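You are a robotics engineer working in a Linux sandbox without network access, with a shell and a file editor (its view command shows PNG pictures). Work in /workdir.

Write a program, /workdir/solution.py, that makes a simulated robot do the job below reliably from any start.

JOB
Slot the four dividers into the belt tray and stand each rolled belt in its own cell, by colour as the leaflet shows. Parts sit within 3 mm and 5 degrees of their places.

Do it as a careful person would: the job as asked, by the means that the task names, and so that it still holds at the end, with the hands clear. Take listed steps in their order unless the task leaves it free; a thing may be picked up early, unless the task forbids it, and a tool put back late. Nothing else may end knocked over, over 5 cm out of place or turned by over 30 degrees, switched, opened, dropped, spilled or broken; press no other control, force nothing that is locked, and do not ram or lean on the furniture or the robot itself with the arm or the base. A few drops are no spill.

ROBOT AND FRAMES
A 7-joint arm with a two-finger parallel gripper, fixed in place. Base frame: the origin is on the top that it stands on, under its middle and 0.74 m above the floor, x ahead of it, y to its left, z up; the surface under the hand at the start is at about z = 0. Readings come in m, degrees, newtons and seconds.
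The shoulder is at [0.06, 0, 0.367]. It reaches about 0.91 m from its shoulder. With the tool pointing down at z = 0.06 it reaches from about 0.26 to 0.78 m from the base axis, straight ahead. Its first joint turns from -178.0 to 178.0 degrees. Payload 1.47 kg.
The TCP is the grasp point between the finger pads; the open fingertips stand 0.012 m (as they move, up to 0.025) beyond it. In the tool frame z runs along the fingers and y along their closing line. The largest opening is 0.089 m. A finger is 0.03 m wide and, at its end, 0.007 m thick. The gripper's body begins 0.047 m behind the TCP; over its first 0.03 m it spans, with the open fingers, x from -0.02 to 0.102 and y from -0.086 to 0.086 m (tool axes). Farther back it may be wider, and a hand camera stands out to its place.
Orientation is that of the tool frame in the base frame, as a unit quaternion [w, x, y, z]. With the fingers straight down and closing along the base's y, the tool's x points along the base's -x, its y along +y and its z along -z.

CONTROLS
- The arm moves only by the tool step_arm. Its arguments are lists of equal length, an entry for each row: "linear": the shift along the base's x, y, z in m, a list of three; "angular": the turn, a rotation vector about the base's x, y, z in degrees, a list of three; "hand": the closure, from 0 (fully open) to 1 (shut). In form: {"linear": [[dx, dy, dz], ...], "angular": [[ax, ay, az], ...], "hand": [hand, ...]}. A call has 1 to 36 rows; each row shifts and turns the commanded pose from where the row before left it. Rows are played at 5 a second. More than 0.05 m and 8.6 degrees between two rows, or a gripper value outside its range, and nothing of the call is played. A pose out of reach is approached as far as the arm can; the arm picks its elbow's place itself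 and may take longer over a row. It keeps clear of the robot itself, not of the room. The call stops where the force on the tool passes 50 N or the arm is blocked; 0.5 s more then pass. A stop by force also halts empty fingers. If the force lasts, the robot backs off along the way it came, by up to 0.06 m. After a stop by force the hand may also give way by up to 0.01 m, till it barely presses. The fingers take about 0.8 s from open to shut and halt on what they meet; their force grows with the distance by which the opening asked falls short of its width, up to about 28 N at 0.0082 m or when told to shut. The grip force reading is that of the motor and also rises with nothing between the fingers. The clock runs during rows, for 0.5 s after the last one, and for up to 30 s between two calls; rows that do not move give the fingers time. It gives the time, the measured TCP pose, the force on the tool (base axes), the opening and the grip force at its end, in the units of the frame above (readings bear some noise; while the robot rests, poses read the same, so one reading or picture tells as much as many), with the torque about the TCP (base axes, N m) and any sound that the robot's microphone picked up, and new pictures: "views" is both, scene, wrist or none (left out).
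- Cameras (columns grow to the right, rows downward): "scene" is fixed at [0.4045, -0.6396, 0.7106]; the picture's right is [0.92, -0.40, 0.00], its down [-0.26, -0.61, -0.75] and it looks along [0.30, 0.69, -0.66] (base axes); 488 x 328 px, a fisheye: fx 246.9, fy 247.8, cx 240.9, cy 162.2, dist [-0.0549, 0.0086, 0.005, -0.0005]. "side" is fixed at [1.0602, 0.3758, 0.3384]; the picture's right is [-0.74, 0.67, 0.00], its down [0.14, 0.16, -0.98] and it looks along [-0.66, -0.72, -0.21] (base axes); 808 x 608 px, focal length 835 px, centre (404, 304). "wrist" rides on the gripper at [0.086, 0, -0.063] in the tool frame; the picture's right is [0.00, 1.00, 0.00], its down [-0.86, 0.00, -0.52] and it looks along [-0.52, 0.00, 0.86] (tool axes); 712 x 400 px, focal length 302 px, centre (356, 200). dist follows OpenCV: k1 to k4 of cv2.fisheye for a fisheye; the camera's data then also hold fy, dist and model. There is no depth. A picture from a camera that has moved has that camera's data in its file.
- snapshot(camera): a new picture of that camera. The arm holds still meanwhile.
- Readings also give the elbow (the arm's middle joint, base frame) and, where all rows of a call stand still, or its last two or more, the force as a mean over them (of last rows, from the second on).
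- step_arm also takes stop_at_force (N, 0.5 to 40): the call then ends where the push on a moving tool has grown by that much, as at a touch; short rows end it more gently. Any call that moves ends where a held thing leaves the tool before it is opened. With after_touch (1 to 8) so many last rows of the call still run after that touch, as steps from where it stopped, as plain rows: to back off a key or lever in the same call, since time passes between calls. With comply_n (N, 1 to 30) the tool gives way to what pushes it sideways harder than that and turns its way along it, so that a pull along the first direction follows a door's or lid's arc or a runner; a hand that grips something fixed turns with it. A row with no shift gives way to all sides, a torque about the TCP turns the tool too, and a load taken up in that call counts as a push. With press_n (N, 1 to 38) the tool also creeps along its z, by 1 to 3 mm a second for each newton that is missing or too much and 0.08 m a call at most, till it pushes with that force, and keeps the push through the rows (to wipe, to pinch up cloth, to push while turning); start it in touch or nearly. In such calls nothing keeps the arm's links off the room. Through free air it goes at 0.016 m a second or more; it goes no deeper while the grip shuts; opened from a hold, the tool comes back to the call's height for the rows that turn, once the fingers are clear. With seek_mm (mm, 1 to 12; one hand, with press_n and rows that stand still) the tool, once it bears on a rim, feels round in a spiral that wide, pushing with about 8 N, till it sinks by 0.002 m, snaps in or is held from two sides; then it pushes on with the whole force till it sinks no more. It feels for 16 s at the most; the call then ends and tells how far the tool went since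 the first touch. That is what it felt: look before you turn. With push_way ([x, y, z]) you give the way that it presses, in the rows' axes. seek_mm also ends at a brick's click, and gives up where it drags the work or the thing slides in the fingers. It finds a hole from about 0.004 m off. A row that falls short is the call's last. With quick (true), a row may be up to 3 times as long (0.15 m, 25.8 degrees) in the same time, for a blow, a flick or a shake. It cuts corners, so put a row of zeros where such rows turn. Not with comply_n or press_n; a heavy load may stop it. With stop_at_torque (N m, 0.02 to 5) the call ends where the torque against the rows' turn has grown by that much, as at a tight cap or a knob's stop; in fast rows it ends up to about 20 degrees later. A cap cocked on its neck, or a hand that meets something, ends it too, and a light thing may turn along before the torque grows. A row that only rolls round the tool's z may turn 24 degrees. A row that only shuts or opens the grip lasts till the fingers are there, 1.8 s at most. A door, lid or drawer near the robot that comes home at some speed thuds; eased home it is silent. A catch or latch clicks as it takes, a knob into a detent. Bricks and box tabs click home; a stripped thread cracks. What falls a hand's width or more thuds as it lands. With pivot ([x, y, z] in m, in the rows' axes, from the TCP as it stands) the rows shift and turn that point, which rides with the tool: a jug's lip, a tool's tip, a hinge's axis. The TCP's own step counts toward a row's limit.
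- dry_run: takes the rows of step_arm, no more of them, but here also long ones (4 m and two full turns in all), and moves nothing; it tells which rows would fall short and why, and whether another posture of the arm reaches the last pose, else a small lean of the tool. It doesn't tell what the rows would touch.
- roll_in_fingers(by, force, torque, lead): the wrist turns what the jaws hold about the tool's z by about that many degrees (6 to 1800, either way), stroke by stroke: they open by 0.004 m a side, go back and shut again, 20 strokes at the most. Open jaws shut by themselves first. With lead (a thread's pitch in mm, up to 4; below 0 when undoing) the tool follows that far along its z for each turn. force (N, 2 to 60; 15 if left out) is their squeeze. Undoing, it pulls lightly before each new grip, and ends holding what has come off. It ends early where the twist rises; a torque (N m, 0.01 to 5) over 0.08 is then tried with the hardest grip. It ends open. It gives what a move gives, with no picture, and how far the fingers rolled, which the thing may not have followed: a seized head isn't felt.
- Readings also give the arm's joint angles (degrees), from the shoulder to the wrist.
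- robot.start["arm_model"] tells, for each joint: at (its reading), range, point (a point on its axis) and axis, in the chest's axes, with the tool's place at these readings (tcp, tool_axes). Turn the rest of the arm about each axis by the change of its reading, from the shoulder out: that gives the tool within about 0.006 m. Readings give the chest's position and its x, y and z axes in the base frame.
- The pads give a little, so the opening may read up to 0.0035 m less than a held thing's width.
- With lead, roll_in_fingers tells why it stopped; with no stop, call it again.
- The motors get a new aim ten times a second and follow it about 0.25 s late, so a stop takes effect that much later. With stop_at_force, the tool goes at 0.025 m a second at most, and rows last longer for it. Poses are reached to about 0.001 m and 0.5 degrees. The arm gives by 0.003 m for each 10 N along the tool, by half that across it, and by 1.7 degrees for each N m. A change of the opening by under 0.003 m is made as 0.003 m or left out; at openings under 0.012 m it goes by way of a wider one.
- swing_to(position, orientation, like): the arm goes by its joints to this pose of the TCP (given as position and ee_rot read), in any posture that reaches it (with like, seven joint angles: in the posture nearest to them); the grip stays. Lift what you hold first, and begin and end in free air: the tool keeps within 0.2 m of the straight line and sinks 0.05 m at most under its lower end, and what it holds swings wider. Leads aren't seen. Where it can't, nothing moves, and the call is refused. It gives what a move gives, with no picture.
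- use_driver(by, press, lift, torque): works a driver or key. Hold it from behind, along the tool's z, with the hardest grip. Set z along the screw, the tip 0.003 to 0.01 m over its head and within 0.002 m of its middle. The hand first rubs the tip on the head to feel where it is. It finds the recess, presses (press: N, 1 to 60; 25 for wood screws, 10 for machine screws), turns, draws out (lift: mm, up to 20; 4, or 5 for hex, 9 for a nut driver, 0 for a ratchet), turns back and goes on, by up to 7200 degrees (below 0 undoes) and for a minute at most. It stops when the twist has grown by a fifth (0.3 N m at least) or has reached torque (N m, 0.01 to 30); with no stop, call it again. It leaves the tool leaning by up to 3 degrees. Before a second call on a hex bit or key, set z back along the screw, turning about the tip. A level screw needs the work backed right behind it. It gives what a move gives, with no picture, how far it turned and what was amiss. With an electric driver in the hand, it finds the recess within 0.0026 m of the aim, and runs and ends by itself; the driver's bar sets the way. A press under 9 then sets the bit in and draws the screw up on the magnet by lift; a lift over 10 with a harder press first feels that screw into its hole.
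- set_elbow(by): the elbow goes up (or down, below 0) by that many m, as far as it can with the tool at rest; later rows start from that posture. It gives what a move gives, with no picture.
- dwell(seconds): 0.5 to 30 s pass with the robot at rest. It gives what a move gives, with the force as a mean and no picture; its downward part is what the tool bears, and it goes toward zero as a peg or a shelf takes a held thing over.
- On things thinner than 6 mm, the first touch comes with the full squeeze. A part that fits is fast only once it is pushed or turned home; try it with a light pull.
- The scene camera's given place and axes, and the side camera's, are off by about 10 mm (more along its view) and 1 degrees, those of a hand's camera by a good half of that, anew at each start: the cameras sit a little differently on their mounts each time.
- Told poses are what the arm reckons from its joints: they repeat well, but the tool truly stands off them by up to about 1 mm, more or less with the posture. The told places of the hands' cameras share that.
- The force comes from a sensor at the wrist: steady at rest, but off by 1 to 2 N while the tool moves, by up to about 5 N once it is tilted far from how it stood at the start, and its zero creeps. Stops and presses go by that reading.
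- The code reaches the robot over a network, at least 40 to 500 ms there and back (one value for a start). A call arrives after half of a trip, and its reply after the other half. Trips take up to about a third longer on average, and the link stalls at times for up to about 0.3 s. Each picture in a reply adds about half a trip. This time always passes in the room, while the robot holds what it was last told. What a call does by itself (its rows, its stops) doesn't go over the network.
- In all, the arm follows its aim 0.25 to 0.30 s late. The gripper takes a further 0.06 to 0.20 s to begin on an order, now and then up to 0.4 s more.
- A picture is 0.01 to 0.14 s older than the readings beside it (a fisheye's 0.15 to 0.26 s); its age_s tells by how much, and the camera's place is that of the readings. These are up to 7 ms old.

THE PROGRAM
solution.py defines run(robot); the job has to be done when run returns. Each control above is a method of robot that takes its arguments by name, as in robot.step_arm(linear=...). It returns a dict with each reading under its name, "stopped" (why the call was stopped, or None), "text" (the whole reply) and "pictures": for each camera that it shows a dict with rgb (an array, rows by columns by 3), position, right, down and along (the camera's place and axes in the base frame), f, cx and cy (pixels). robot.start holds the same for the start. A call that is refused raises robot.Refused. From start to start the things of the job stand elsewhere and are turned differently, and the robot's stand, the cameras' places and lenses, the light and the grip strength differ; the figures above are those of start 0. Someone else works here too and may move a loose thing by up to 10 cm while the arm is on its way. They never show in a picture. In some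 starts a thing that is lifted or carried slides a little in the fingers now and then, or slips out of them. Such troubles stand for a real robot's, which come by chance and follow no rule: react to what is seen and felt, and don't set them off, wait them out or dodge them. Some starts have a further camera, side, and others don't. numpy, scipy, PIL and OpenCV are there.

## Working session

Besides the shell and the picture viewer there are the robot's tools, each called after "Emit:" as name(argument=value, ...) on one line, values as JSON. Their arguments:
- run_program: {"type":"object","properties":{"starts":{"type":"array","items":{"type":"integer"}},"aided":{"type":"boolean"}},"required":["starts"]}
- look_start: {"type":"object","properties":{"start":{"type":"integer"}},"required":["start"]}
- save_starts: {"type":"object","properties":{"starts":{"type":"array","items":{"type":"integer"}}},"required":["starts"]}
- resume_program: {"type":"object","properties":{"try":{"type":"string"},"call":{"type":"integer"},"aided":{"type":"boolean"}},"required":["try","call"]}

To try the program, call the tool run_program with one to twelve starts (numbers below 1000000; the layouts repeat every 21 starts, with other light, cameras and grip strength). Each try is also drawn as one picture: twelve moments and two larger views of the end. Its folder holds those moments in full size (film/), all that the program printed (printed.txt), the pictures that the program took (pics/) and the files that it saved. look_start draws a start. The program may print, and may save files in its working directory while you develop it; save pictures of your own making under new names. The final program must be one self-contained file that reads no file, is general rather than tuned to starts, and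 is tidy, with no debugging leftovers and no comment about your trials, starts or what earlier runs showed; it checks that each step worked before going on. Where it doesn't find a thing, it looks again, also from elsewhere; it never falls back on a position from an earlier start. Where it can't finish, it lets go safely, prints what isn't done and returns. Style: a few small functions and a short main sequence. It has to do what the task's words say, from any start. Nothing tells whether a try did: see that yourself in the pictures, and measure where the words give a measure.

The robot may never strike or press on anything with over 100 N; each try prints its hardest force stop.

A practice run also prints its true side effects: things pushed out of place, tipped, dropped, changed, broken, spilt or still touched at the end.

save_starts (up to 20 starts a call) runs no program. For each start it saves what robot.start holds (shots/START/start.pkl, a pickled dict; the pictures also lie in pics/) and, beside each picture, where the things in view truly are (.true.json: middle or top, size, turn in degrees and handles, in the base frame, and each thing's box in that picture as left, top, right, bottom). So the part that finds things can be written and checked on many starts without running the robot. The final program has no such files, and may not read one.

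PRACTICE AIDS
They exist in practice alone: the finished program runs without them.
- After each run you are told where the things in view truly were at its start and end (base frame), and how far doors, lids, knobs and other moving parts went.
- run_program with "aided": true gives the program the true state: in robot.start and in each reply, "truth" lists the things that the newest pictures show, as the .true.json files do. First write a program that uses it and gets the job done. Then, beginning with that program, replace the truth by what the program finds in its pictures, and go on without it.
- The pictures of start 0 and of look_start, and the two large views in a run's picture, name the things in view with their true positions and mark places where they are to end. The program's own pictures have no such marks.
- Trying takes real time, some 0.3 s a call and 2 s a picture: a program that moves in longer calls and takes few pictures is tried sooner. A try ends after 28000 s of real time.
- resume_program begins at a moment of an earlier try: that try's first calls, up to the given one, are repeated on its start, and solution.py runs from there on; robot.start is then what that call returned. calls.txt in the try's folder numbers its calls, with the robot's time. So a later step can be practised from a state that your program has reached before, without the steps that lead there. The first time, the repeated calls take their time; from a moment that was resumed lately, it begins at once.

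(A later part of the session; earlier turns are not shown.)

```bash
cd /workdir && cat p5_bench.py
```

```text
# ---------------------------------------------------------------- the bench

CRUISE = 0.18


class Bench:
    """What is known of the things on the table, and the hand's ways among them."""

    def __init__(self, arm):
        self.arm, self.tray, self.board, self.white = arm, None, None, None
        self.parts = [Divider("long divider", LONG, 0, 0)] + [
            Divider(f"{name} short divider", SHORT, x, 90)
            for name, x in (("left", -PITCH), ("middle", 0), ("right", PITCH))]
        self.held, self.grip, self.grasp, self.feet = None, None, None, []

    def blocks(self, without=None):
        blocks = ROBOT_STAND + self.feet + [Block(frame(), (9, 9), 0)]
        if self.tray is not None:
            blocks += [Block(self.tray @ frame(n * (d - TRAY_WALL / 2) + Z * TRAY_TOP),
                             (abs(n) * TRAY_WALL / 2 + t * h)[:2], 0) for n, t, d, h in rectangle_sides(TRAY_HALF)]
            blocks += [Block(raised(self.tray, TRAY_FLOOR), TRAY_HALF, 0)]
        if self.board is not None:
            blocks += [Block(raised(self.board, BOARD_TOP), BOARD_HALF, 0),
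                       Block(leaflet_plane(self.board, -0.006) @ flat(y=0.155), (0.28, 0.16), 0)]
        return blocks + [block for part in self.known(without) for block in part.blocks()]

    def known(self, without=None):
        return [part for part in self.parts if part.pose is not None and part not in (without, self.held)]

    def has_room(self, hands, points, room, without=None):
        return distances(self.blocks(without), np.vstack([apply(hand, points) for hand in hands])).min() > room

    def over_tray(self, pose):
        return is_over(pose, self.tray, TRAY_HALF)

    def check_grip(self):
        part = self.held
        if part and self.arm.width < self.grip.width - 0.004:
            self.held, part.astray = None, True
            part.pose = raised(on_table(self.arm.tool @ inv(self.grasp)), TRAY_TOP)
            raise Trouble(f"the {part.name} slipped out")

    def way_to(self, goal):
        """Up, across and down to the goal, as low as is clear of everything and easy on the wrist."""
        points = hand_points(self.arm.width)
        if self.held:
            points = np.vstack([points, apply(inv(self.grasp), self.held.body())])
        for height in np.arange(CRUISE - 0.08 * bool(self.held), 0.36, 0.02):
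            up, over = (raised(hand, max(0, height - hand[2, 3])) for hand in (self.arm.aim, goal))
            across = [up] + route(up, over)
            easy = height > CRUISE - MM or all(in_reach(hand, 10) for hand in across)
            if easy and self.has_room(across, points, 0.018):
                break
        return route(self.arm.aim, up) + across[1:] + route(over, goal)

    def travel(self, goals, beyond=None):
        """Go to the first goal that the arm can get to, and from which it could go on; gives its number."""
        arm = self.arm
        if not self.held:
            arm.rise_to(CRUISE)
            arm.raise_elbow()
        for fresh in (abs(arm.reply["joint angles"][4]) > 100, True) if goals else ():
            if fresh:
                arm.unwind(bearing(goals[0] if self.tray is None else self.tray))
            for number, goal in enumerate(goals[:6]):
                way = self.way_to(goal)
                if arm.can_follow(way + ([beyond[number]] if beyond else [])):
                    if not arm.play(way):
                        self.check_grip()
                        raise Trouble("the hand was stopped on its way")
                    return number
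        raise Trouble("the hand can't get there")

    def look_from(self, hands):
        points = hand_points(self.arm.width)
        self.travel([hand for hand in hands if in_reach(hand, 25) and self.has_room([hand], points, 0.02)])
        return self.arm.look()

    def look_down_at(self, point, height, yaw=None):
        yaw = yaw_of(self.arm.aim @ FLIP) if yaw is None else yaw
        return self.look_from(camera_on(point, yaw + turn, height + more, tilt) for more in (0, 0.05)
                              for tilt in (31, 15, 45, 0, -15) for turn in (0, -45, 45, -90, 90, -135, 135, 180))

    def look_round(self, point, far):
        """Slanting views of the point from up to three sides."""
        views = []
        for side in bearing(frame(point)) + np.array([-110, 0, 110]):
            with suppress(Trouble):
                views.append(self.look_from(camera_on(point, side + turn, far + more, tilt) for more in (0, 0.05)
                                            for tilt in (0, 12, 55, -15) for turn in (0, -25, 25)))
        return views

    # ---- the tray, the board and the leaflet

    def find_tray(self):
        """Look round until some of the tray is in view, then make sure of it from straight above."""
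        first = bearing(self.arm.aim if self.tray is None else self.tray)
        for way in wrap(first + np.array([0, 45, -45, 90, -90, 135, -135])).clip(-140, 140):
            self.arm.unwind(way)
            glimpse = search_tray(self.arm.look())
            if glimpse.quality < 0.35:
                continue
            with suppress(Trouble):
                found = search_tray(self.look_down_at(glimpse.pose[:3, 3], 0.42))
                if found.quality > 0.55:
                    facing = bearing(found.pose) - 90 if self.tray is None else yaw_of(self.tray)
                    return self.move_tray(facing_like(on_table(found.pose), facing))
        raise Trouble("the tray isn't to be seen")

    def move_tray(self, pose):
        for part in self.known():
            if self.over_tray(part.pose):
                part.pose = pose @ inv(self.tray) @ part.pose
        self.tray = pose

    def is_home(self, part, slack=1):
        return (part in self.known() and not part.astray
                and close(part.pose, part.seat_like(part.pose, self.tray), slack * np.array(part.tolerance)))

    def fit_tray(self, views, start, spread, reaches):
        """Fit the tray with the dividers that sit in it."""
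        rolls = [apply(part.pose, part.body()) for part in self.known() if isinstance(part, Roll)]
        grid = [edges for part in self.parts[:4] if self.is_home(part) for edges in part.seated_edges]
        return fit([view.without(rolls) for view in views], lambda eye: joined([tray_edges(eye)] + grid),
                   start, spread, reaches)

    def lined_up(self, view):
        """The view with the arm's small error taken out, as the tray in it shows."""
        found, view = self.fit_tray([view], self.tray, (2, 2, 2, 0.3, 0.3, 0.3), (4, 3, 2, 2)), copy(view)
        view.pose = self.tray @ inv(found.pose) @ view.pose
        return view

    def track_tray(self, views):
        """Follow a small shift of the tray; a dim view will do to confirm that it stands where it stood."""
        fits = [self.fit_tray(views, on_table(self.tray) @ flat(*shift), (3, 3, 1, 0, 0, 1), (10, 6, 4, 3, 2))
                for shift in product((0, -0.005, 0.005), repeat=2)]
        found = best_of(fits) if best_of(fits).quality > fits[0].quality + 0.03 else fits[0]
        if found.quality > 0.55:
            self.move_tray(found.pose)
        return found.quality > (0.3 if gap(found.pose, self.tray)[0] < 0.002 else 0.55)

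    def check_tray(self):
        if not self.track_tray([self.look_down_at(self.tray[:3, 3], 0.3)]):
            self.find_tray()

    def calibrate(self):
        """Find how the camera sits on the hand from views all round the tray; gives the view of the whole board."""
        middle, facing = apply(self.tray, 0.04 * Z), yaw_of(self.tray) + 90
        views = [self.look_down_at(middle, 0.38, facing)]
        nearest = facing + 90 * round(wrap(bearing(self.tray) - facing) / 90)
        for turn, x in ((-90, -0.07), (0, 0), (90, 0.07)):
            spot = apply(self.tray, (x, 0, 0.04))
            views.append(self.look_from(camera_on(spot, nearest + turn, far) for far in (0.21, 0.3)))
        found = fit_mount(views, self.tray)
        if found.quality < 0.75:
            raise Trouble("the views of the tray don't agree")
        self.tray, self.arm.mount = found.pose, inv(views[0].told) @ views[0].pose
        views[0].remount(self.arm.mount)
        return views[0]

    def read_leaflet(self, overview):
        """Find the board and its leaflet, and learn from this which belt goes where."""
        found = search_board(overview, self.tray)
        if found.quality < 0.4:
            raise Trouble("the board isn't to be seen")
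        for turn, x in product((0, 180), (0.135, 0.05, 0.2)):
            self.board = facing_like(found.pose, yaw_of(self.tray) + turn)
            spot, facing = apply(self.board, (x, 0.177, 0.055)), yaw_of(self.board) - 90
            with suppress(Trouble):
                view = self.look_from(camera_on(spot, facing + way, 0.25) for way in (0, -20, 20, -40, 40, -70, 70))
                panel = search_panel(view, self.board)
                self.white, colours = read_panel(view, panel.pose) if panel.quality > 0.6 else (None, None)
                if colours:
                    self.tray = facing_like(self.tray, yaw_of(self.board))
                    self.parts[4:] = [Roll(colour, cell) for colour, cell in zip(colours, CELLS) if colour != "buff"]
                    return
        raise Trouble("the leaflet isn't to be read")

    # ---- the parts

    def holes(self, view):
        """The hole of each colour's roll in the view."""
        plane = level_planes(view, BOARD_TOP + ROLL_TALL, 180)[0]
        return {list(HUES)[hue_misfits(ring_colour(view, hole.pose), self.white)[:-1].argmin()]: hole.pose
                for hole in search_holes(view, plane, min(0.55, 2 * view.pose[2, 3]))[::-1]
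                if apply(inv(self.board), hole.pose[:3, 3])[1] < BOARD_HALF[1]}

    def bare(self, view, without=None):
        """The view without the board's light trim and the known parts."""
        trim = [apply(self.board, filled(n * (d - BOARD_TRIM) - t * h + Z * BOARD_TOP, n * d + t * h))
                for n, t, d, h in rectangle_sides(BOARD_HALF)]
        return view.without(trim + [apply(part.pose, part.body()) for part in self.known(without)])

    def unscreened(self, view, part, middle):
        """The view without what stands in front of a part with about that middle, or could be taken for it."""
        walls = [apply(self.tray, filled(n * (d - TRAY_WALL) - t * h, n * d + t * h + Z * TRAY_TOP, 0.02))
                 for n, t, d, h in rectangle_sides(TRAY_HALF)]
        bodies = walls + [apply(other.pose, other.body()) for other in self.known(part)]
        fronts = [body[(body - middle[:3, 3])[:, :2] @ (view.pose - middle)[:2, 3] > 0] for body in bodies]
        return (view if isinstance(part, Roll) else self.bare(view, part)).without(filter(len, fronts))

    def note_rolls(self, view):
        """Keep up with where the rolls outside the tray stand."""
        holes = {colour: hole for colour, hole in self.holes(view).items() if not self.over_tray(hole)}
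        for roll in self.parts[4:]:
            if roll.colour in holes and not roll.astray and not self.is_home(roll):
                if roll.pose is None or gap(roll.pose, holes[roll.colour])[0] > 0.015:
                    roll.pose = holes[roll.colour]

    def note_dividers(self, view, length):
        """Find the dividers of this length in their feet on the board; those nearest to the tray come first."""
        parts = [part for part in self.parts[:4] if part.length == length]
        missing, view = [part for part in parts if part.pose is None], self.bare(view)
        guesses = search_dividers(view, length, THICK, 20) if missing else []
        top_edge = parts[0].body() * (1, 0, 0)
        for found in sorted((parts[0].near(view, guess.pose) for guess in guesses), key=lambda found: -found.quality):
            on_board = is_over(found.pose, self.board, BOARD_HALF)
            if missing and on_board and found.quality > 0.62 and self.has_room([found.pose], top_edge, MM):
                missing.pop(0).pose = found.pose
                self.feet += [Block(on_table(found.pose) @ flat(side * 0.368 * length, 0, FOOT_TOP), (0.01, 0.011), 0)
                              for side in (-1, 1)]
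        poses = [part.pose for part in parts if part.pose is not None]
        for part, pose in zip(parts, sorted(poses, key=lambda pose: gap(pose, self.tray)[0])):
            part.pose = pose

    def floors(self, pose):
        """The heights of what a part at about this place may stand on."""
        if self.over_tray(pose):
            return [self.tray[2, 3] + TRAY_FLOOR]
        beyond = (abs(apply(inv(self.board), pose[:3, 3])[:2]) - BOARD_HALF).max()
        return [BOARD_TOP] * int(beyond < 0.02) + [0] * int(beyond > -0.02)

    def measure_roll(self, view, hole):
        """A roll stands upright, or leans off the board's edge."""
        shape = roll_top_edges if self.over_tray(hole) else roll_edges
        found = fit_roll(view, hole, shape, [(floor + ROLL_TALL, 0 * Z) for floor in self.floors(hole)], STANDING)
        local = apply(inv(self.board), hole[:3, 3])
        leans = [(0.041, 21 * self.board[:3, :3] @ np.cross(Z, n)) for n, _, d, _ in rectangle_sides(BOARD_HALF)
                 if -0.02 < local @ n - d < 0.045]
        leaning = fit_roll(view, hole, shape, leans, LEANING)
        return leaning if leaning.quality > found.quality and tilt_of(leaning.pose) > 12 else found

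    def measure(self, part, view):
        """The pose of a part that stands about where it was, or None."""
        if isinstance(part, Divider):
            found = best_of(part.near(view, raised(on_table(part.pose), floor + TALL))
                            for floor in self.floors(part.pose))
        else:
            hole = self.holes(view).get(part.colour)
            found = best_of([] if hole is None else [self.measure_roll(view, hole)])
        return found.pose if found.quality > 0.55 else None

    def stations(self, first=None):
        """Views from above: of the first pose from two sides, then over the board and the table round it."""
        spots = [] if first is None else [(*apply(inv(self.board), first[:3, 3])[:2], turn) for turn in (0, 120)]
        for x, y, turn in spots + [(-0.22, -0.08, 0), (0.22, -0.08, 0), (0, 0, 0), (-0.3, -0.05, 90), (0.25, -0.05, 90),
                                   (0, -0.25, 0), (-0.3, -0.25, 90), (0.3, -0.25, -90), (-0.45, 0, -90), (0.45, 0, 90)]:
            with suppress(Trouble):
                yield self.look_down_at(apply(self.board, (x, y, 0.04)), 0.3, yaw_of(self.board) + 90 + turn)

    def take_stock(self, overview):
        for view in chain([overview], islice(self.stations(), 3)):
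            self.note_rolls(view)
            self.note_dividers(view, LONG)
            self.note_dividers(view, SHORT)
            if len(self.known()) == len(self.parts):
                return

    def confirm(self, part):
        """Look closely at where the part was last seen; True if it stands there or thereabouts."""
        for _ in range(3):
            last = part.pose
            if last is None or part.astray:
                break
            with suppress(Trouble):
                view = self.look_down_at(last[:3, 3], 0.19)
                self.note_rolls(view)
                found = self.measure(part, view)
                part.pose = part.pose if found is None else found
                if found is not None and gap(last, found)[0] < 0.03:
                    return True
            if part.pose is last:
                break
        return False

    def sight(self, part, view):
        """Level frames on the sight line to what, in this view, is most likely the part."""
        eye, blocks = view.pose[:3, 3], self.blocks(part)

        def likelihood(found):
            return found.quality - (0 if part.pose is None else gap(found.pose, part.pose)[0])

        seen = [found for found in part.sightings(self.bare(view, part), self.white)
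                if apply(inv(self.board), found.pose[:3, 3])[1] < BOARD_HALF[1] + 0.02]
        fits = [part.anyhow([self.unscreened(view, part, found.pose)], [found.pose], blocks, self.white)
                for found in sorted(seen, key=likelihood)[-3:]]
        fits = [found for found in fits if found.quality > 0.45]
        if not fits:
            return []
        middle = part.middle(max(fits, key=likelihood).pose)
        sight = middle[:3, 3] - eye
        return [flat(*eye + sight * (z - eye[2]) / sight[2], yaw_along(middle)) for z in (0.015, 0.03, 0.045, 0.06)]

    def pin_down(self, part, views, middles):
        """Take the part's pose from views from all round, whichever way it stands or lies; False if it isn't there."""
        views, blocks = [self.unscreened(view, part, middles[1]) for view in views], self.blocks(part)
        found = part.anyhow(views, middles, blocks, self.white)
        if found.quality > 0.3:
            middle = part.middle(found.pose)
            lower = [flat(*middle[:3, 3] - depth * Z, yaw_along(middle)) for depth in (0, 0.012, 0.024)]
            found = best_of([found, part.anyhow(views, lower, blocks, self.white)])
        if found.quality < 0.5:
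            return False
        # Down in its grooves a short divider is the right way up, though the crossing looks like its notch.
        righted = found.pose @ flat(z=-part.tall) @ FLIP
        slotted = part in self.parts[1:4] and close(righted, part.seat_like(righted, self.tray), (0.008, 8))
        self.note(part, righted if slotted else found.pose)
        return True

    def locate(self, part):
        """Find the part where it stood, else wherever it has been put or has fallen."""
        if self.confirm(part):
            return
        for view in self.stations(part.pose):
            last = part.pose
            self.note_rolls(view)
            if part.pose is not last and self.confirm(part):
                return
            middles = self.sight(part, view)
            views = self.look_round(middles[1][:3, 3], 0.2 + part.half[0] / 3) if middles else []
            if views and self.pin_down(part, [view] + views, middles):
                return
        part.astray = True
        raise Trouble(f"the {part.name} isn't to be seen")

    def verify(self, part, pose):
        """Take this measured pose for the part's; if there is none or it isn't right, look again more closely."""
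        if pose is not None:
            self.note(part, pose)
        if pose is None or not self.is_home(part):
            self.locate(part)

    def note(self, part, pose, within=(0.003, 3)):
        """Take this pose for the part's; it is astray unless it stands upright on what lies there."""
        upright = [raised(on_table(pose), floor + part.tall) for floor in self.floors(pose)]
        part.pose, part.astray = pose, not any(close(pose, other, within) for other in upright)
```

```bash
cd /workdir && cat p6_job.py
```

```text
# ---------------------------------------------------------------- the job

HOVER = 0.05
SPARE_SPOTS = ([(x, y, BOARD_TOP) for x, y in ((0, 0.068), (0, 0.125), (0.21, 0.07), (-0.22, -0.06), (0.22, -0.04))]
               + [(x, -0.2, 0) for x in (0, -0.1, 0.1, -0.2, 0.2)])
NUDGES = MM * np.array([(0, 0), (0, 0), (0.7, 0), (-0.7, 0)])


def above(hand):
    """The hand drawn back as nearly upward as it can be with a part between its fingers."""
    return frame(HOVER * unit(Z - hand[2, 1] * hand[:3, 1])) @ hand


def spare_places(bench, part, turns=(frame(),)):
    """Free places on the table where the part can be put down, turned like this and then any way round."""
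    places, body = [], part.body()
    for (x, y, floor), yaw, turn in product(SPARE_SPOTS, range(0, 360, 90), turns):
        spot, turned = bench.board @ flat(x, y, floor, yaw), apply(turn, body)
        if bench.has_room([raised(spot, 0.0085)], turned * (1, 1, 0), 0.008, part):
            places.append(raised(spot, -turned[:, 2].min()) @ turn)
    return places


def works(bench, part, pose, grip):
    """Whether the hand can come and go with this grip where the part has that pose."""
    hands = pose @ grip.hand, above(pose @ grip.hand)
    return (tilt_of(hands[0] @ FLIP) < 76 and all(map(in_reach, hands))
            and all(bench.has_room(hands, hand_points(width), MM, part) for width in (grip.width, grip.opening)))


def destinations(bench, part):
    """Lists of places for the part, the best first: seated, upright, to be taken up from its top, or just turned."""
    yield [raised(bench.tray @ seat, part.drop) for seat in part.seats]
    yield spare_places(bench, part)
    if part.astray:
        turned = spare_places(bench, part, part.half_turns)
        righting = [grip for grip in part.rescue_grips() if tilt_of(grip.hand @ FLIP) < 70]
        yield [place for place in [bench.tray @ ledge for ledge in part.ledges] + turned
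               if any(works(bench, part, place @ grip.lean, grip) for grip in righting)]
        yield turned


def plans(bench, part):
    """Some unlike grips, each with the place that it takes the part to."""
    def cost(grip):
        hand = part.pose @ grip.lean @ grip.hand
        return grip.cost + 60 * max(0, 0.19 - posture(hand)[0]) + max(0, tilt_of(hand @ FLIP) - 40) / 30

    def usable(grips):
        return sorted((grip for grip in grips if works(bench, part, part.pose @ grip.lean, grip)), key=cost)

    def is_new(grip):
        return all(gap(grip.lean @ grip.hand, other.lean @ other.hand)[1] > 14 for other, _ in found)

    grips, found = usable(part.grips()), []
    if part.astray or not grips:
        grips += usable(part.rescue_grips())
    for places in destinations(bench, part):
        most = len(found) + 4
        for grip in grips:
            if len(found) < most and is_new(grip):
                handiest = sorted(places, key=lambda place: abs(twist(place @ grip.hand)))
                found += islice(((grip, place) for place in handiest if works(bench, part, place, grip)), 1)
        if len(found) > max(1, part.misses()):
            break
    return found


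def pushes(bench, part):
    """Ways for the shut fingers to push the part to where they get round it: the hand's poses from start to end."""
    body, blocks, fingers = apply(part.pose, part.body()), bench.blocks(part), hand_points(0.006)
    middle, grips = body.mean(0), [grip for grip in part.rescue_grips() if tilt_of(grip.lean) < 1]

    def hits(shift):
        return np.sum(distances(blocks, body + shift + 0.003 * Z) <= 0)

    for far, yaw in product(np.arange(0.02, 0.11, 0.01), yaw_of(bench.tray) + np.arange(0, 360, 90)):
        way, steps = heading(yaw), np.arange(0, far + 0.009, 0.003)
        if (max(hits(step * way) for step in steps) <= hits(0)
                and any(works(bench, part, frame(far * way) @ part.pose, grip) for grip in grips)):
            behind = middle * (1, 1, 0) + way * (((body - middle) @ way).min() - 0.02)
            for depth, aside, turn in product((0.0045, 0.003), MM * np.array([0, 2, -2, 4, -4, 6, -6]), (0, 180)):
                start = behind + aside * np.cross(Z, way) + Z * (body[:, 2].max() - depth + fingertip(0))
                hands = [hand_pose(start + step * way, yaw + turn) for step in steps]
                if in_reach(hands[0]) and in_reach(hands[-1]) and bench.has_room(hands[::4], fingers, MM, part):
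                    yield hands
                    break


def push_clear(bench, part):
    """Push a part that lies too close to something out into the open."""
    arm, ways = bench.arm, list(islice(pushes(bench, part), 2))
    arm.grip(0)
    hands = ways[bench.travel([above(hands[0]) for hands in ways], [hands[0] for hands in ways])]
    if arm.move(hands[0], 0.005, stop_at_force=6) or close(arm.tool, hands[0], (0.0025, 2)):
        arm.play(hands, stop_at_force=6)
    arm.move(above(arm.aim))
    part.astray = True


def pick_up(bench, part):
    """Take the part and lift it; gives where it is to go."""
    arm, options = bench.arm, plans(bench, part)
    if not options:
        if not bench.is_home(part, 3):
            push_clear(bench, part)
        raise Trouble(f"the fingers didn't get round the {part.name}")
    options = options[part.misses() % len(options):]
    part.tried += ((part.pose, part.astray),)
    hands = [part.pose @ grip.lean @ grip.hand for grip, _ in options]
    grip, place = options[bench.travel([above(hand) for hand in hands], hands)]
    arm.grip(grip.opening)
    if not part.astray:
        found = part.near(arm.look(), part.pose)
        if found.quality < 0.45:
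            raise Trouble(f"the {part.name} has moved")
        part.pose = found.pose
    hand = part.pose @ grip.lean @ grip.hand
    arm.move(above(hand))
    reached = arm.move(hand, 0.005, stop_at_force=6) or close(arm.tool, hand, (0.0025, 2))
    if reached:
        arm.grip(0)
    if not reached or not -0.004 < arm.width - grip.width < 0.008:
        arm.grip(grip.opening)
        arm.move(above(hand))
        raise Trouble(f"the fingers missed the {part.name}")
    bench.held, bench.grip, bench.grasp = part, grip, grip.hand
    arm.move(raised(hand, HOVER), 0.01)
    bench.check_grip()
    return place


def sight_in(bench, part, seat):
    """Hover over the seat and measure the held part and the tray; gives the hand's pose for setting it down."""
    arm = bench.arm
    for _ in range(2):
        views, hand = [], bench.tray @ seat @ bench.grasp
        for back in part.backs:
            hover = frame((HOVER + part.drop) * Z - back * heading(yaw_of(hand @ FLIP))) @ hand
            if close(arm.aim, hover, (0.05, 15)):
                arm.move(hover, 0.02)
            else:
                bench.travel([hover])
            views.append(arm.look())
        bench.check_grip()
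        found = part.in_hand(views, bench.grasp)
        if found.quality > 0.4:
            bench.grasp = inv(found.pose)
            if bench.track_tray([view.without([apply(view.tool @ found.pose, part.body())]) for view in views]):
                return bench.tray @ seat @ bench.grasp
    raise Trouble(f"the {part.name} and the tray aren't to be seen together")


def slot_in(bench, divider, seat):
    """Lower the divider into its grooves, feeling for them, and press it home."""
    arm = bench.arm
    for nudge in NUDGES:
        goal = sight_in(bench, divider, seat) @ inv(bench.grasp) @ flat(*nudge) @ bench.grasp
        arm.settle(raised(goal, TALL + 0.008))
        goal = frame(arm.aim[:3, 3] - raised(goal, TALL + 0.008)[:3, 3]) @ goal
        if arm.move(raised(goal, TALL - 0.004), 0.0015, stop_at_force=3):
            arm.move(raised(goal, -0.003), 0.002, stop_at_force=8)
            if arm.tool[2, 3] < goal[2, 3] + 0.007:
                return
        arm.rise_to(goal[2, 3] + HOVER, 0.01)
    raise Trouble(f"the {divider.name} doesn't go in")


def stand_in(bench, roll, seat):
    """Lower the roll into its cell until the fingertips are just over the rim."""
    arm = bench.arm
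    for _ in range(3):
        goal = sight_in(bench, roll, seat @ flat(yaw=-roll.release_turn))
        goal = raised(goal, max(-MM, TRAY_TOP + MM - apply(goal, hand_points(bench.grip.width))[:, 2].min()))
        arm.move(raised(goal, 0.035))
        if arm.move(raised(goal, 0.008), 0.005, stop_at_force=4):
            arm.move(goal, 0.002, stop_at_force=4)
        if arm.tool[2, 3] < goal[2, 3] + 0.006:
            return
        arm.rise_to(goal[2, 3] + HOVER, 0.01)
    raise Trouble(f"the {roll.name} doesn't go down")


def let_go(bench):
    arm, part = bench.arm, bench.held
    bench.check_grip()
    arm.grip(bench.grip.opening)
    bench.held = None
    bench.note(part, arm.tool @ inv(bench.grasp), (0.015, 10))
    arm.move(above(arm.aim), 0.015)


def put_down(bench, places):
    """Lower what is held until it touches, at one of the places if the hand gets there, else where it came from."""
    arm, part = bench.arm, bench.held
    hands = [place @ bench.grasp for place in places[:5] + [part.pose]]
    with suppress(Trouble):
        bench.travel([raised(hand, 0.03) for hand in hands], hands)
    if bench.held:
        lowest = apply(arm.aim @ inv(bench.grasp), part.body())[:, 2].min()
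        arm.move(raised(arm.aim, -lowest - 0.006), 0.002, stop_at_force=6)
        let_go(bench)


def seat_held(bench, part, seat):
    """Put the held part into its seat and see how it stands; if it doesn't go in, put it aside."""
    try:
        (slot_in if isinstance(part, Divider) else stand_in)(bench, part, seat)
    except Trouble:
        if bench.held:
            put_down(bench, [place for place in spare_places(bench, part) if works(bench, part, place, bench.grip)])
        bench.check_tray()
        raise
    let_go(bench)
    view = bench.arm.look()
    bench.track_tray([view])
    bench.verify(part, bench.measure(part, view))


def put_home(bench, part):
    """Take the part to its seat, or a step on its way there."""
    bench.arm.grip(part.opening)
    bench.locate(part)
    if bench.is_home(part):
        return
    place = pick_up(bench, part)
    if close(place, part.seat_like(place, bench.tray), (0.015, 1)):
        seat_held(bench, part, inv(bench.tray) @ part.seat_like(place, bench.tray))
    else:
        put_down(bench, [place])
    if not bench.is_home(part):
        raise Trouble(f"the {part.name} isn't in its place yet")


def inspect(bench, parts):
    """Measure the tray and these parts in it from two sides."""
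    spot = apply(bench.tray, TRAY_TOP * Z)
    facing = yaw_of(bench.tray) + 45 + 90 * round(wrap(bearing(bench.tray) - yaw_of(bench.tray) - 90) / 90)
    views = [bench.look_from(camera_on(spot, facing + turn, far, tilt) for far in (0.22, 0.28) for tilt in (20, 0, 31))
             for turn in (0, 90)]
    if not bench.track_tray(views):
        bench.find_tray()
        raise Trouble("the tray has moved")
    views = [bench.lined_up(view) for view in views]
    for part in parts:
        if bench.is_home(part, 3):
            shape = roll_top_edges if isinstance(part, Roll) else part.edges
            found = fit(views, shape, part.pose, part.in_cell, (6, 4, 3, 2, 2))
            bench.verify(part, found.pose if found.quality > 0.4 else None)


def persist(step, *arguments, tries):
    """Try the step until it works; False if it never does."""
    for _ in range(tries):
        try:
            step(*arguments)
            return True
        except Trouble as trouble:
            print(f"Going on, as {trouble}.")
    return False


def fill(bench, parts):
    """Put these parts home, again if need be; True once they are seen to sit right."""
    for _ in range(4):
        for part in parts:
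            if not bench.is_home(part):
                persist(put_home, bench, part, tries=6)
        if persist(inspect, bench, parts, tries=3) and all(map(bench.is_home, parts)):
            return True
    return False


def survey(bench):
    bench.board = None
    bench.find_tray()
    overview = bench.calibrate()
    bench.read_leaflet(overview)
    bench.take_stock(overview)


def run(robot):
    bench = Bench(Arm(robot))
    if not persist(survey, bench, tries=3):
        print("Not done: nothing is placed, as the tray and its leaflet weren't made out.")
    elif not all(fill(bench, bench.parts[:count]) for count in (1, 4, len(bench.parts))):
        left = [part.name for part in bench.parts if not bench.is_home(part)]
        print(f"Not done: {', '.join(left) or 'the last check'}.")
    bench.arm.rise_to(CRUISE)
```

```bash
cd /workdir && cat t86.py; cat off.py; cat p1_geom.py
```

```text
from off import *
run='035_start689'
T=flat(.255,.37,0,-90)
views=[View(reply_of(run,n,0.0888),frame()) for n in (12,16,21,26)]
f=fit_mount(views,T); M=inv(views[0].told)@views[0].pose; print(f.quality,f.pose[:3,3]*1000,yaw_of(f.pose),M[:3,3]*1000,turn_of(M))
pickle.dump((f.pose,M),open('v/c689.pkl','wb'))
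b=full_bench(); b.tray=f.pose; b.board=T@flat(y=.035)
V=lambda n:View(reply_of(run,n,0.005),M)
b.parts[0].pose=b.tray@b.parts[0].seats[0]
ims=[]
for k,hov,pairs in ((1,93,[(101,103)]),(2,125,[(133,135)]),(3,158,[(166,168),(177,179),(188,190),(200,202)]),(3,240,[(247,249),(256,258),(267,269),(276,278)]),(3,300,[(308,310),(319,321),(330,332),(340,342)])):
    p=b.parts[k]; v=V(pairs[0][1])
    g=min(p.grips(),key=lambda g:g.cost+abs(g.hand[0,3]-0.0)*0+ 100*gap(raised(p.seat_like(v.tool@inv(g.hand),b.tray)@g.hand,0.05),frame(0.02*heading(yaw_of(v.tool@FLIP)))@v.tool)[0]+gap(p.seat_like(v.tool@inv(g.hand),b.tray)@g.hand,v.tool)[1])
    grasp=g.hand; print('part',k,'grip',g.hand[:3,3]*1000,round(g.cost,1))
    for pr in pairs:
        vs=[V(n) for n in pr]; f=p.in_hand(vs,grasp); d=g.hand@f.pose; grasp=inv(f.pose)
        ok=b.track_tray([w.without([apply(w.tool@f.pose,p.body())]) for w in vs])
        print(pr,'in hand',d[:3,3]*1000,turn_of(d),'q%.2f'%f.quality,'tray',ok,(inv(T)@b.tray)[:3,3]*1000,'%.2f'%yaw_of(inv(T)@b.tray))
        if pr in ((101,103),(133,135),(166,168),(177,179),(247,249),(308,310)):
            for w in vs: ims.append(crop(w,[(p.edges,w.tool@f.pose)],apply(w.tool@f.pose,(p.length/2*np.sign(apply(inv(f.pose),w.from_hand().pose[:3,3])[0])-0.003,0,-0.01)),30,5))
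    p.pose=b.tray@p.seats[0] if k<3 else None
sheet(ims,6)
import pickle,sys,time
from core import *
from PIL import Image
np.set_printoptions(suppress=True,precision=2,linewidth=200)
def tagged(run):
    log=pickle.load(open(f'/workdir/runs/{run}/log.pkl','rb'))
    truth={}
    for n,k,r in log:
        for t in r.get('truth',[]): truth[t['name'] if t['name']!='short divider' else 's%.2f%.2f'%tuple(t['centre'][:2])]=t
    return [(r['tag'],r) for n,k,r in log if r.get('tag')],truth
def draw(view,items,scale=1):
    im=view.rgb.copy(); im[view.free==0]=im[view.free==0]*0.6+[0,0,100]
    im=cv2.resize(im.clip(0,255).astype(np.uint8),None,fx=scale,fy=scale,interpolation=cv2.INTER_CUBIC)
    for shape,pose in items:
        e=shape(apply(inv(pose),view.pose[:3,3]))
        for u in (view.pixels(apply(pose,e.at))+0.5)*scale-0.5:
            if abs(u).max()<1e4: cv2.circle(im,tuple(np.round(u).astype(int)),0 if scale<2 else 1,(0,255,0),-1)
    return im
def sheet(ims,n,name='a'):
    ims=list(ims)
    while len(ims)%n: ims.append(0*ims[0])
    Image.fromarray(np.vstack([np.hstack(ims[i:i+n]) for i in range(0,len(ims),n)])).save(f'/workdir/v/{name}.png')
def err(pose,t):
    return np.r_[(pose[:2,3]-t['centre'][:2])*1000,wrap(2*(yaw_of(pose)-t['yaw']))/2]
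import re,glob,os
def load(run):
    log=pickle.load(open(f'/workdir/runs/{run}/log.pkl','rb'))
    m=[l for l in open(f'/workdir/runs/{run}/trace.txt') if ' calibrate [' in l]
    M=frame()
    if m:
        a,b=[np.array(x.split(),float) for x in re.findall(r'\[([^\]]*)\]',m[-1])[1:3]]; M=frame(a*MM,b)
    return log,M
def thing(r,name): return [t for t in r['truth'] if name in t['name']]
def roll_pose(t): return flat(*t['centre'][:2],round(t['centre'][2]+0.0172,3),t['yaw'])@flat(-0.002,0.0008)
def crop(v,items,point,half=70,scale=3):
    im=draw(v,items,scale); u=(v.pixels(point)*scale).astype(int); h=half*scale
    im=cv2.copyMakeBorder(im,h,h,h,h,0); u=u.clip(0,np.array([712,400])*scale)
    return im[u[1]:u[1]+2*h,u[0]:u[0]+2*h]
def bench_at(run,call):
    """The bench as saved at or before that call, with the log."""
    log,M=load(run); St=pickle.load(open(f'/workdir/runs/{run}/states.pkl','rb')); d=dict(St[max(k for k in St if k<=call)])
    b=Bench(None); b.parts+=[Roll(n,cell) for n,cell in zip(['purple','brown','red','yellow',None,'white','green','blue'],CELLS) if n]
    for p,(n,pose,astray) in zip(b.parts,d.pop('parts')): p.pose,p.astray=pose,astray
    b.__dict__.update(d); b.views=lambda *ids:[View(log[i][2],d['mount']) for i in ids]; b.log=log
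    b.part=lambda key:[p for p in b.parts if key in p.name][0]
    return b
def case(f):
    c=pickle.load(open(f,'rb')); d=dict(c['state'])
    b=Bench(None); b.parts+=[Roll(n,cell) for n,cell in zip(['purple','brown','red','yellow',None,'white','green','blue'],CELLS) if n]
    for p,(n,pose,astray) in zip(b.parts,d.pop('parts')): p.pose,p.astray=pose,astray
    b.__dict__.update(d); part=[p for p in b.parts if p.name==c['name']][0]
    ts=c['truth']
    if 'short' in c['name']: ts=[min(ts,key=lambda t:np.linalg.norm(t['centre']-part.pose[:3,3]) + 9*any(q is not part and q.pose is not None and np.linalg.norm(t['centre']-q.middle(q.pose)[:3,3])<0.005 for q in b.parts))]
    return b,part,[View(r,d['mount']) for r in c['replies']],ts[-1]
import json
def reply_of(run,n,width=0.022):
    p=json.load(open(f'/workdir/runs/{run}/pics/{n:03d}_wrist.json')); p['rgb']=np.array(Image.open(f'/workdir/runs/{run}/pics/{n:03d}_wrist.png').convert('RGB'))
    R=Rotation.from_matrix(np.column_stack([p[k] for k in('right','down','along')])).as_matrix()@CAMERA[:3,:3].T
    return dict(pictures={'wrist':p},position=np.array(p['position'])-R@CAMERA[:3,3],gripper_width=width)
def full_bench():
    b=Bench(None); b.parts+=[Roll(n,cell) for n,cell in zip(['purple','brown','red','yellow',None,'white','green','blue'],CELLS) if n]
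    return b
"""Slot the dividers into the belt tray and stand the belt rolls in it as the leaflet shows.

Poses are 4x4 matrices in the base frame; lengths are in metres and angles in degrees.
The tray's and the board's frames lie on the table, x along them and y toward the leaflet.
A divider's or roll's frame lies in the middle of its top face.
"""
from collections import namedtuple
from contextlib import suppress
from copy import copy
from functools import cache
from itertools import chain, islice, product

import cv2
import numpy as np
from scipy.optimize import least_squares, linear_sum_assignment, minimize
from scipy.spatial.transform import Rotation

MM = 0.001
X, Y, Z = np.eye(3)

# The kit.
BOARD_HALF, BOARD_TRIM, BOARD_TOP = np.array([0.340, 0.145]), 0.006, 0.011
TRAY_HALF, TRAY_WALL, TRAY_FLOOR, TRAY_TOP = np.array([0.144, 0.075]), 0.009, 0.017, 0.045
PITCH, GROOVE, NOTCH_MOUTH = 0.069, 0.0068, 0.0046
LONG, SHORT, THICK, TALL, FOOT_TOP = 0.277, 0.139, 0.006, 0.028, 0.020
ROLL_WIDE, ROLL_TALL, HOLE_AT = 0.047, 0.035, np.array([-0.0006, 0.0009, 0])
BUCKLE_RADIUS, BUCKLE_AT = 0.0277, -26
CELLS = PITCH * np.array([(x, 0.5) for x in (-1.5, -0.5, 0.5, 1.5)] + [(x, -0.5) for x in (1.5, 0.5, -0.5, -1.5)])
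LEAFLET_LEAN, LEAFLET_TOP, PRINT_SCALE = 30, 0.265, 0.479
HUES = {"purple": (0.26, -0.53), "brown": (0.34, 0.14), "red": (0.65, 0.0), "yellow": (0.19, 0.51),
        "white": (-0.01, 0.0), "green": (-0.41, 0.27), "blue": (-0.17, -0.44), "buff": (0.06, 0.15)}

# The robot.
SHOULDER = np.array([0.06, 0.0, 0.367])
UPPER_ARM, FOREARM, FOREARM_CRANK = 0.2977, 0.3513, 12.75
WRIST_BEHIND, WRIST_ASIDE, WIDEST = 0.247, 0.076, 0.0888


# ---------------------------------------------------------------- geometry

def frame(shift=(0, 0, 0), turn=(0, 0, 0)):
    pose = np.eye(4)
    pose[:3, :3] = Rotation.from_rotvec(turn, degrees=True).as_matrix()
    pose[:3, 3] = shift
    return pose


def flat(x=0, y=0, z=0, yaw=0):
    return frame((x, y, z), (0, 0, yaw))


def inv(pose):
    return np.linalg.inv(pose)


def apply(pose, points):
    return np.asarray(points) @ pose[:3, :3].T + pose[:3, 3]


def turn_of(pose):
    return Rotation.from_matrix(pose[:3, :3]).as_rotvec(degrees=True)


def yaw_of(pose):
    return np.degrees(np.arctan2(pose[1, 0] - pose[0, 1], pose[0, 0] + pose[1, 1]))


def yaw_along(pose):
    """Where the pose's x axis points, seen from above."""
    return np.degrees(np.arctan2(pose[1, 0], pose[0, 0]))


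def tilt_of(pose):
    return np.degrees(np.arccos(np.clip(pose[2, 2], -1, 1)))


def heading(yaw):
    return np.array([np.cos(np.radians(yaw)), np.sin(np.radians(yaw)), 0])


def unit(vector):
    return vector / np.linalg.norm(vector)


def wrap(angle):
    return (angle + 180) % 360 - 180


def gap(a, b):
    """Distance and angle between two poses."""
    return np.linalg.norm(a[:3, 3] - b[:3, 3]), np.linalg.norm(turn_of(inv(a) @ b))


def close(a, b, within):
    return np.less(gap(a, b), within).all()


def is_over(pose, rectangle, half):
    return (abs(apply(inv(rectangle), pose[:3, 3])[:2]) < half).all()


def raised(pose, by):
    return flat(z=by) @ pose


def on_table(pose):
    return flat(*pose[:2, 3], 0, yaw_of(pose))


def facing_like(pose, yaw):
    """The pose, or the pose turned by half a turn, whichever is nearer to that yaw."""
    return pose @ flat(yaw=180 * (abs(wrap(yaw_of(pose) - yaw)) > 90))


def filled(low, high, step=np.inf):
    """A grid of points through the box with these corners; without a step, its eight corners."""
    return np.array(list(product(*(np.linspace(a, b, 2 + int(abs(b - a) / step)) for a, b in zip(low, high)))))


# A top face, a rectangle grown by a radius, with all that lies under it.
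Block = namedtuple("Block", "pose half radius")
FLIP = frame(turn=(180, 0, 0))
CAMERA = frame((0.086, 0, -0.064), (0, -31.1, 0)) @ flat(yaw=90)
ROBOT_STAND = [Block(flat(0, 0.038, 0.10), (0.135, 0.173), 0.003), Block(flat(z=0.35), (0.06, 0), 0.088)]


def hand_pose(point, yaw, tilt=0):
    """Fingers down with the camera's side toward yaw; tilt raises the camera's side."""
    return flat(*point, yaw) @ frame(turn=(0, -tilt, 0)) @ FLIP


def camera_on(point, yaw, distance, tilt=0):
    """The hand pose that has the point in the middle of the wrist picture."""
    return hand_pose(point, yaw, tilt) @ frame(-apply(CAMERA, distance * Z))


def fingertip(width):
    """How far the fingertips stand beyond the TCP at this opening."""
    return np.interp(width, (0.018, 0.035, 0.047, 0.058, 0.071, WIDEST),
                     (0.025, 0.0244, 0.0231, 0.0213, 0.0183, 0.012))


def finger_boxes(width):
    """The pads, the fingers behind them and their knuckles, as pairs of corners in the tool frame."""
    tip, inner = fingertip(width), width / 2
    return [((-half, side * inner, tip - back), (half, side * (inner + thick), tip - front))
            for side in (-1, 1)
            for half, thick, front, back in ((0.015, 0.007, 0, 0.018), (0.015, 0.013, 0.018, 0.036),
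                                             (0.017, 0.027, 0.036, 0.060))]


@cache
def hand_points(width):
    """Points all through the fingers and the gripper's body, in the tool frame."""
    span = max(0.058, width / 2 + 0.044)
    body = [((-0.03, -span, -0.08), (0.11, span, -0.042)), ((-0.05, -0.06, -0.25), (0.11, 0.06, -0.08))]
    return np.vstack([filled(*box, 0.0075) for box in finger_boxes(width)] + [filled(*box, 0.025) for box in body])


def distances(blocks, points):
    """The room between each point and the nearest block."""
    def to(block):
        local = apply(inv(block.pose), points)
        beside = np.linalg.norm(np.maximum(abs(local[:, :2]) - block.half, 0), axis=1) - block.radius
        return np.maximum(beside, local[:, 2])
    return np.min([to(block) for block in blocks], 0)
```

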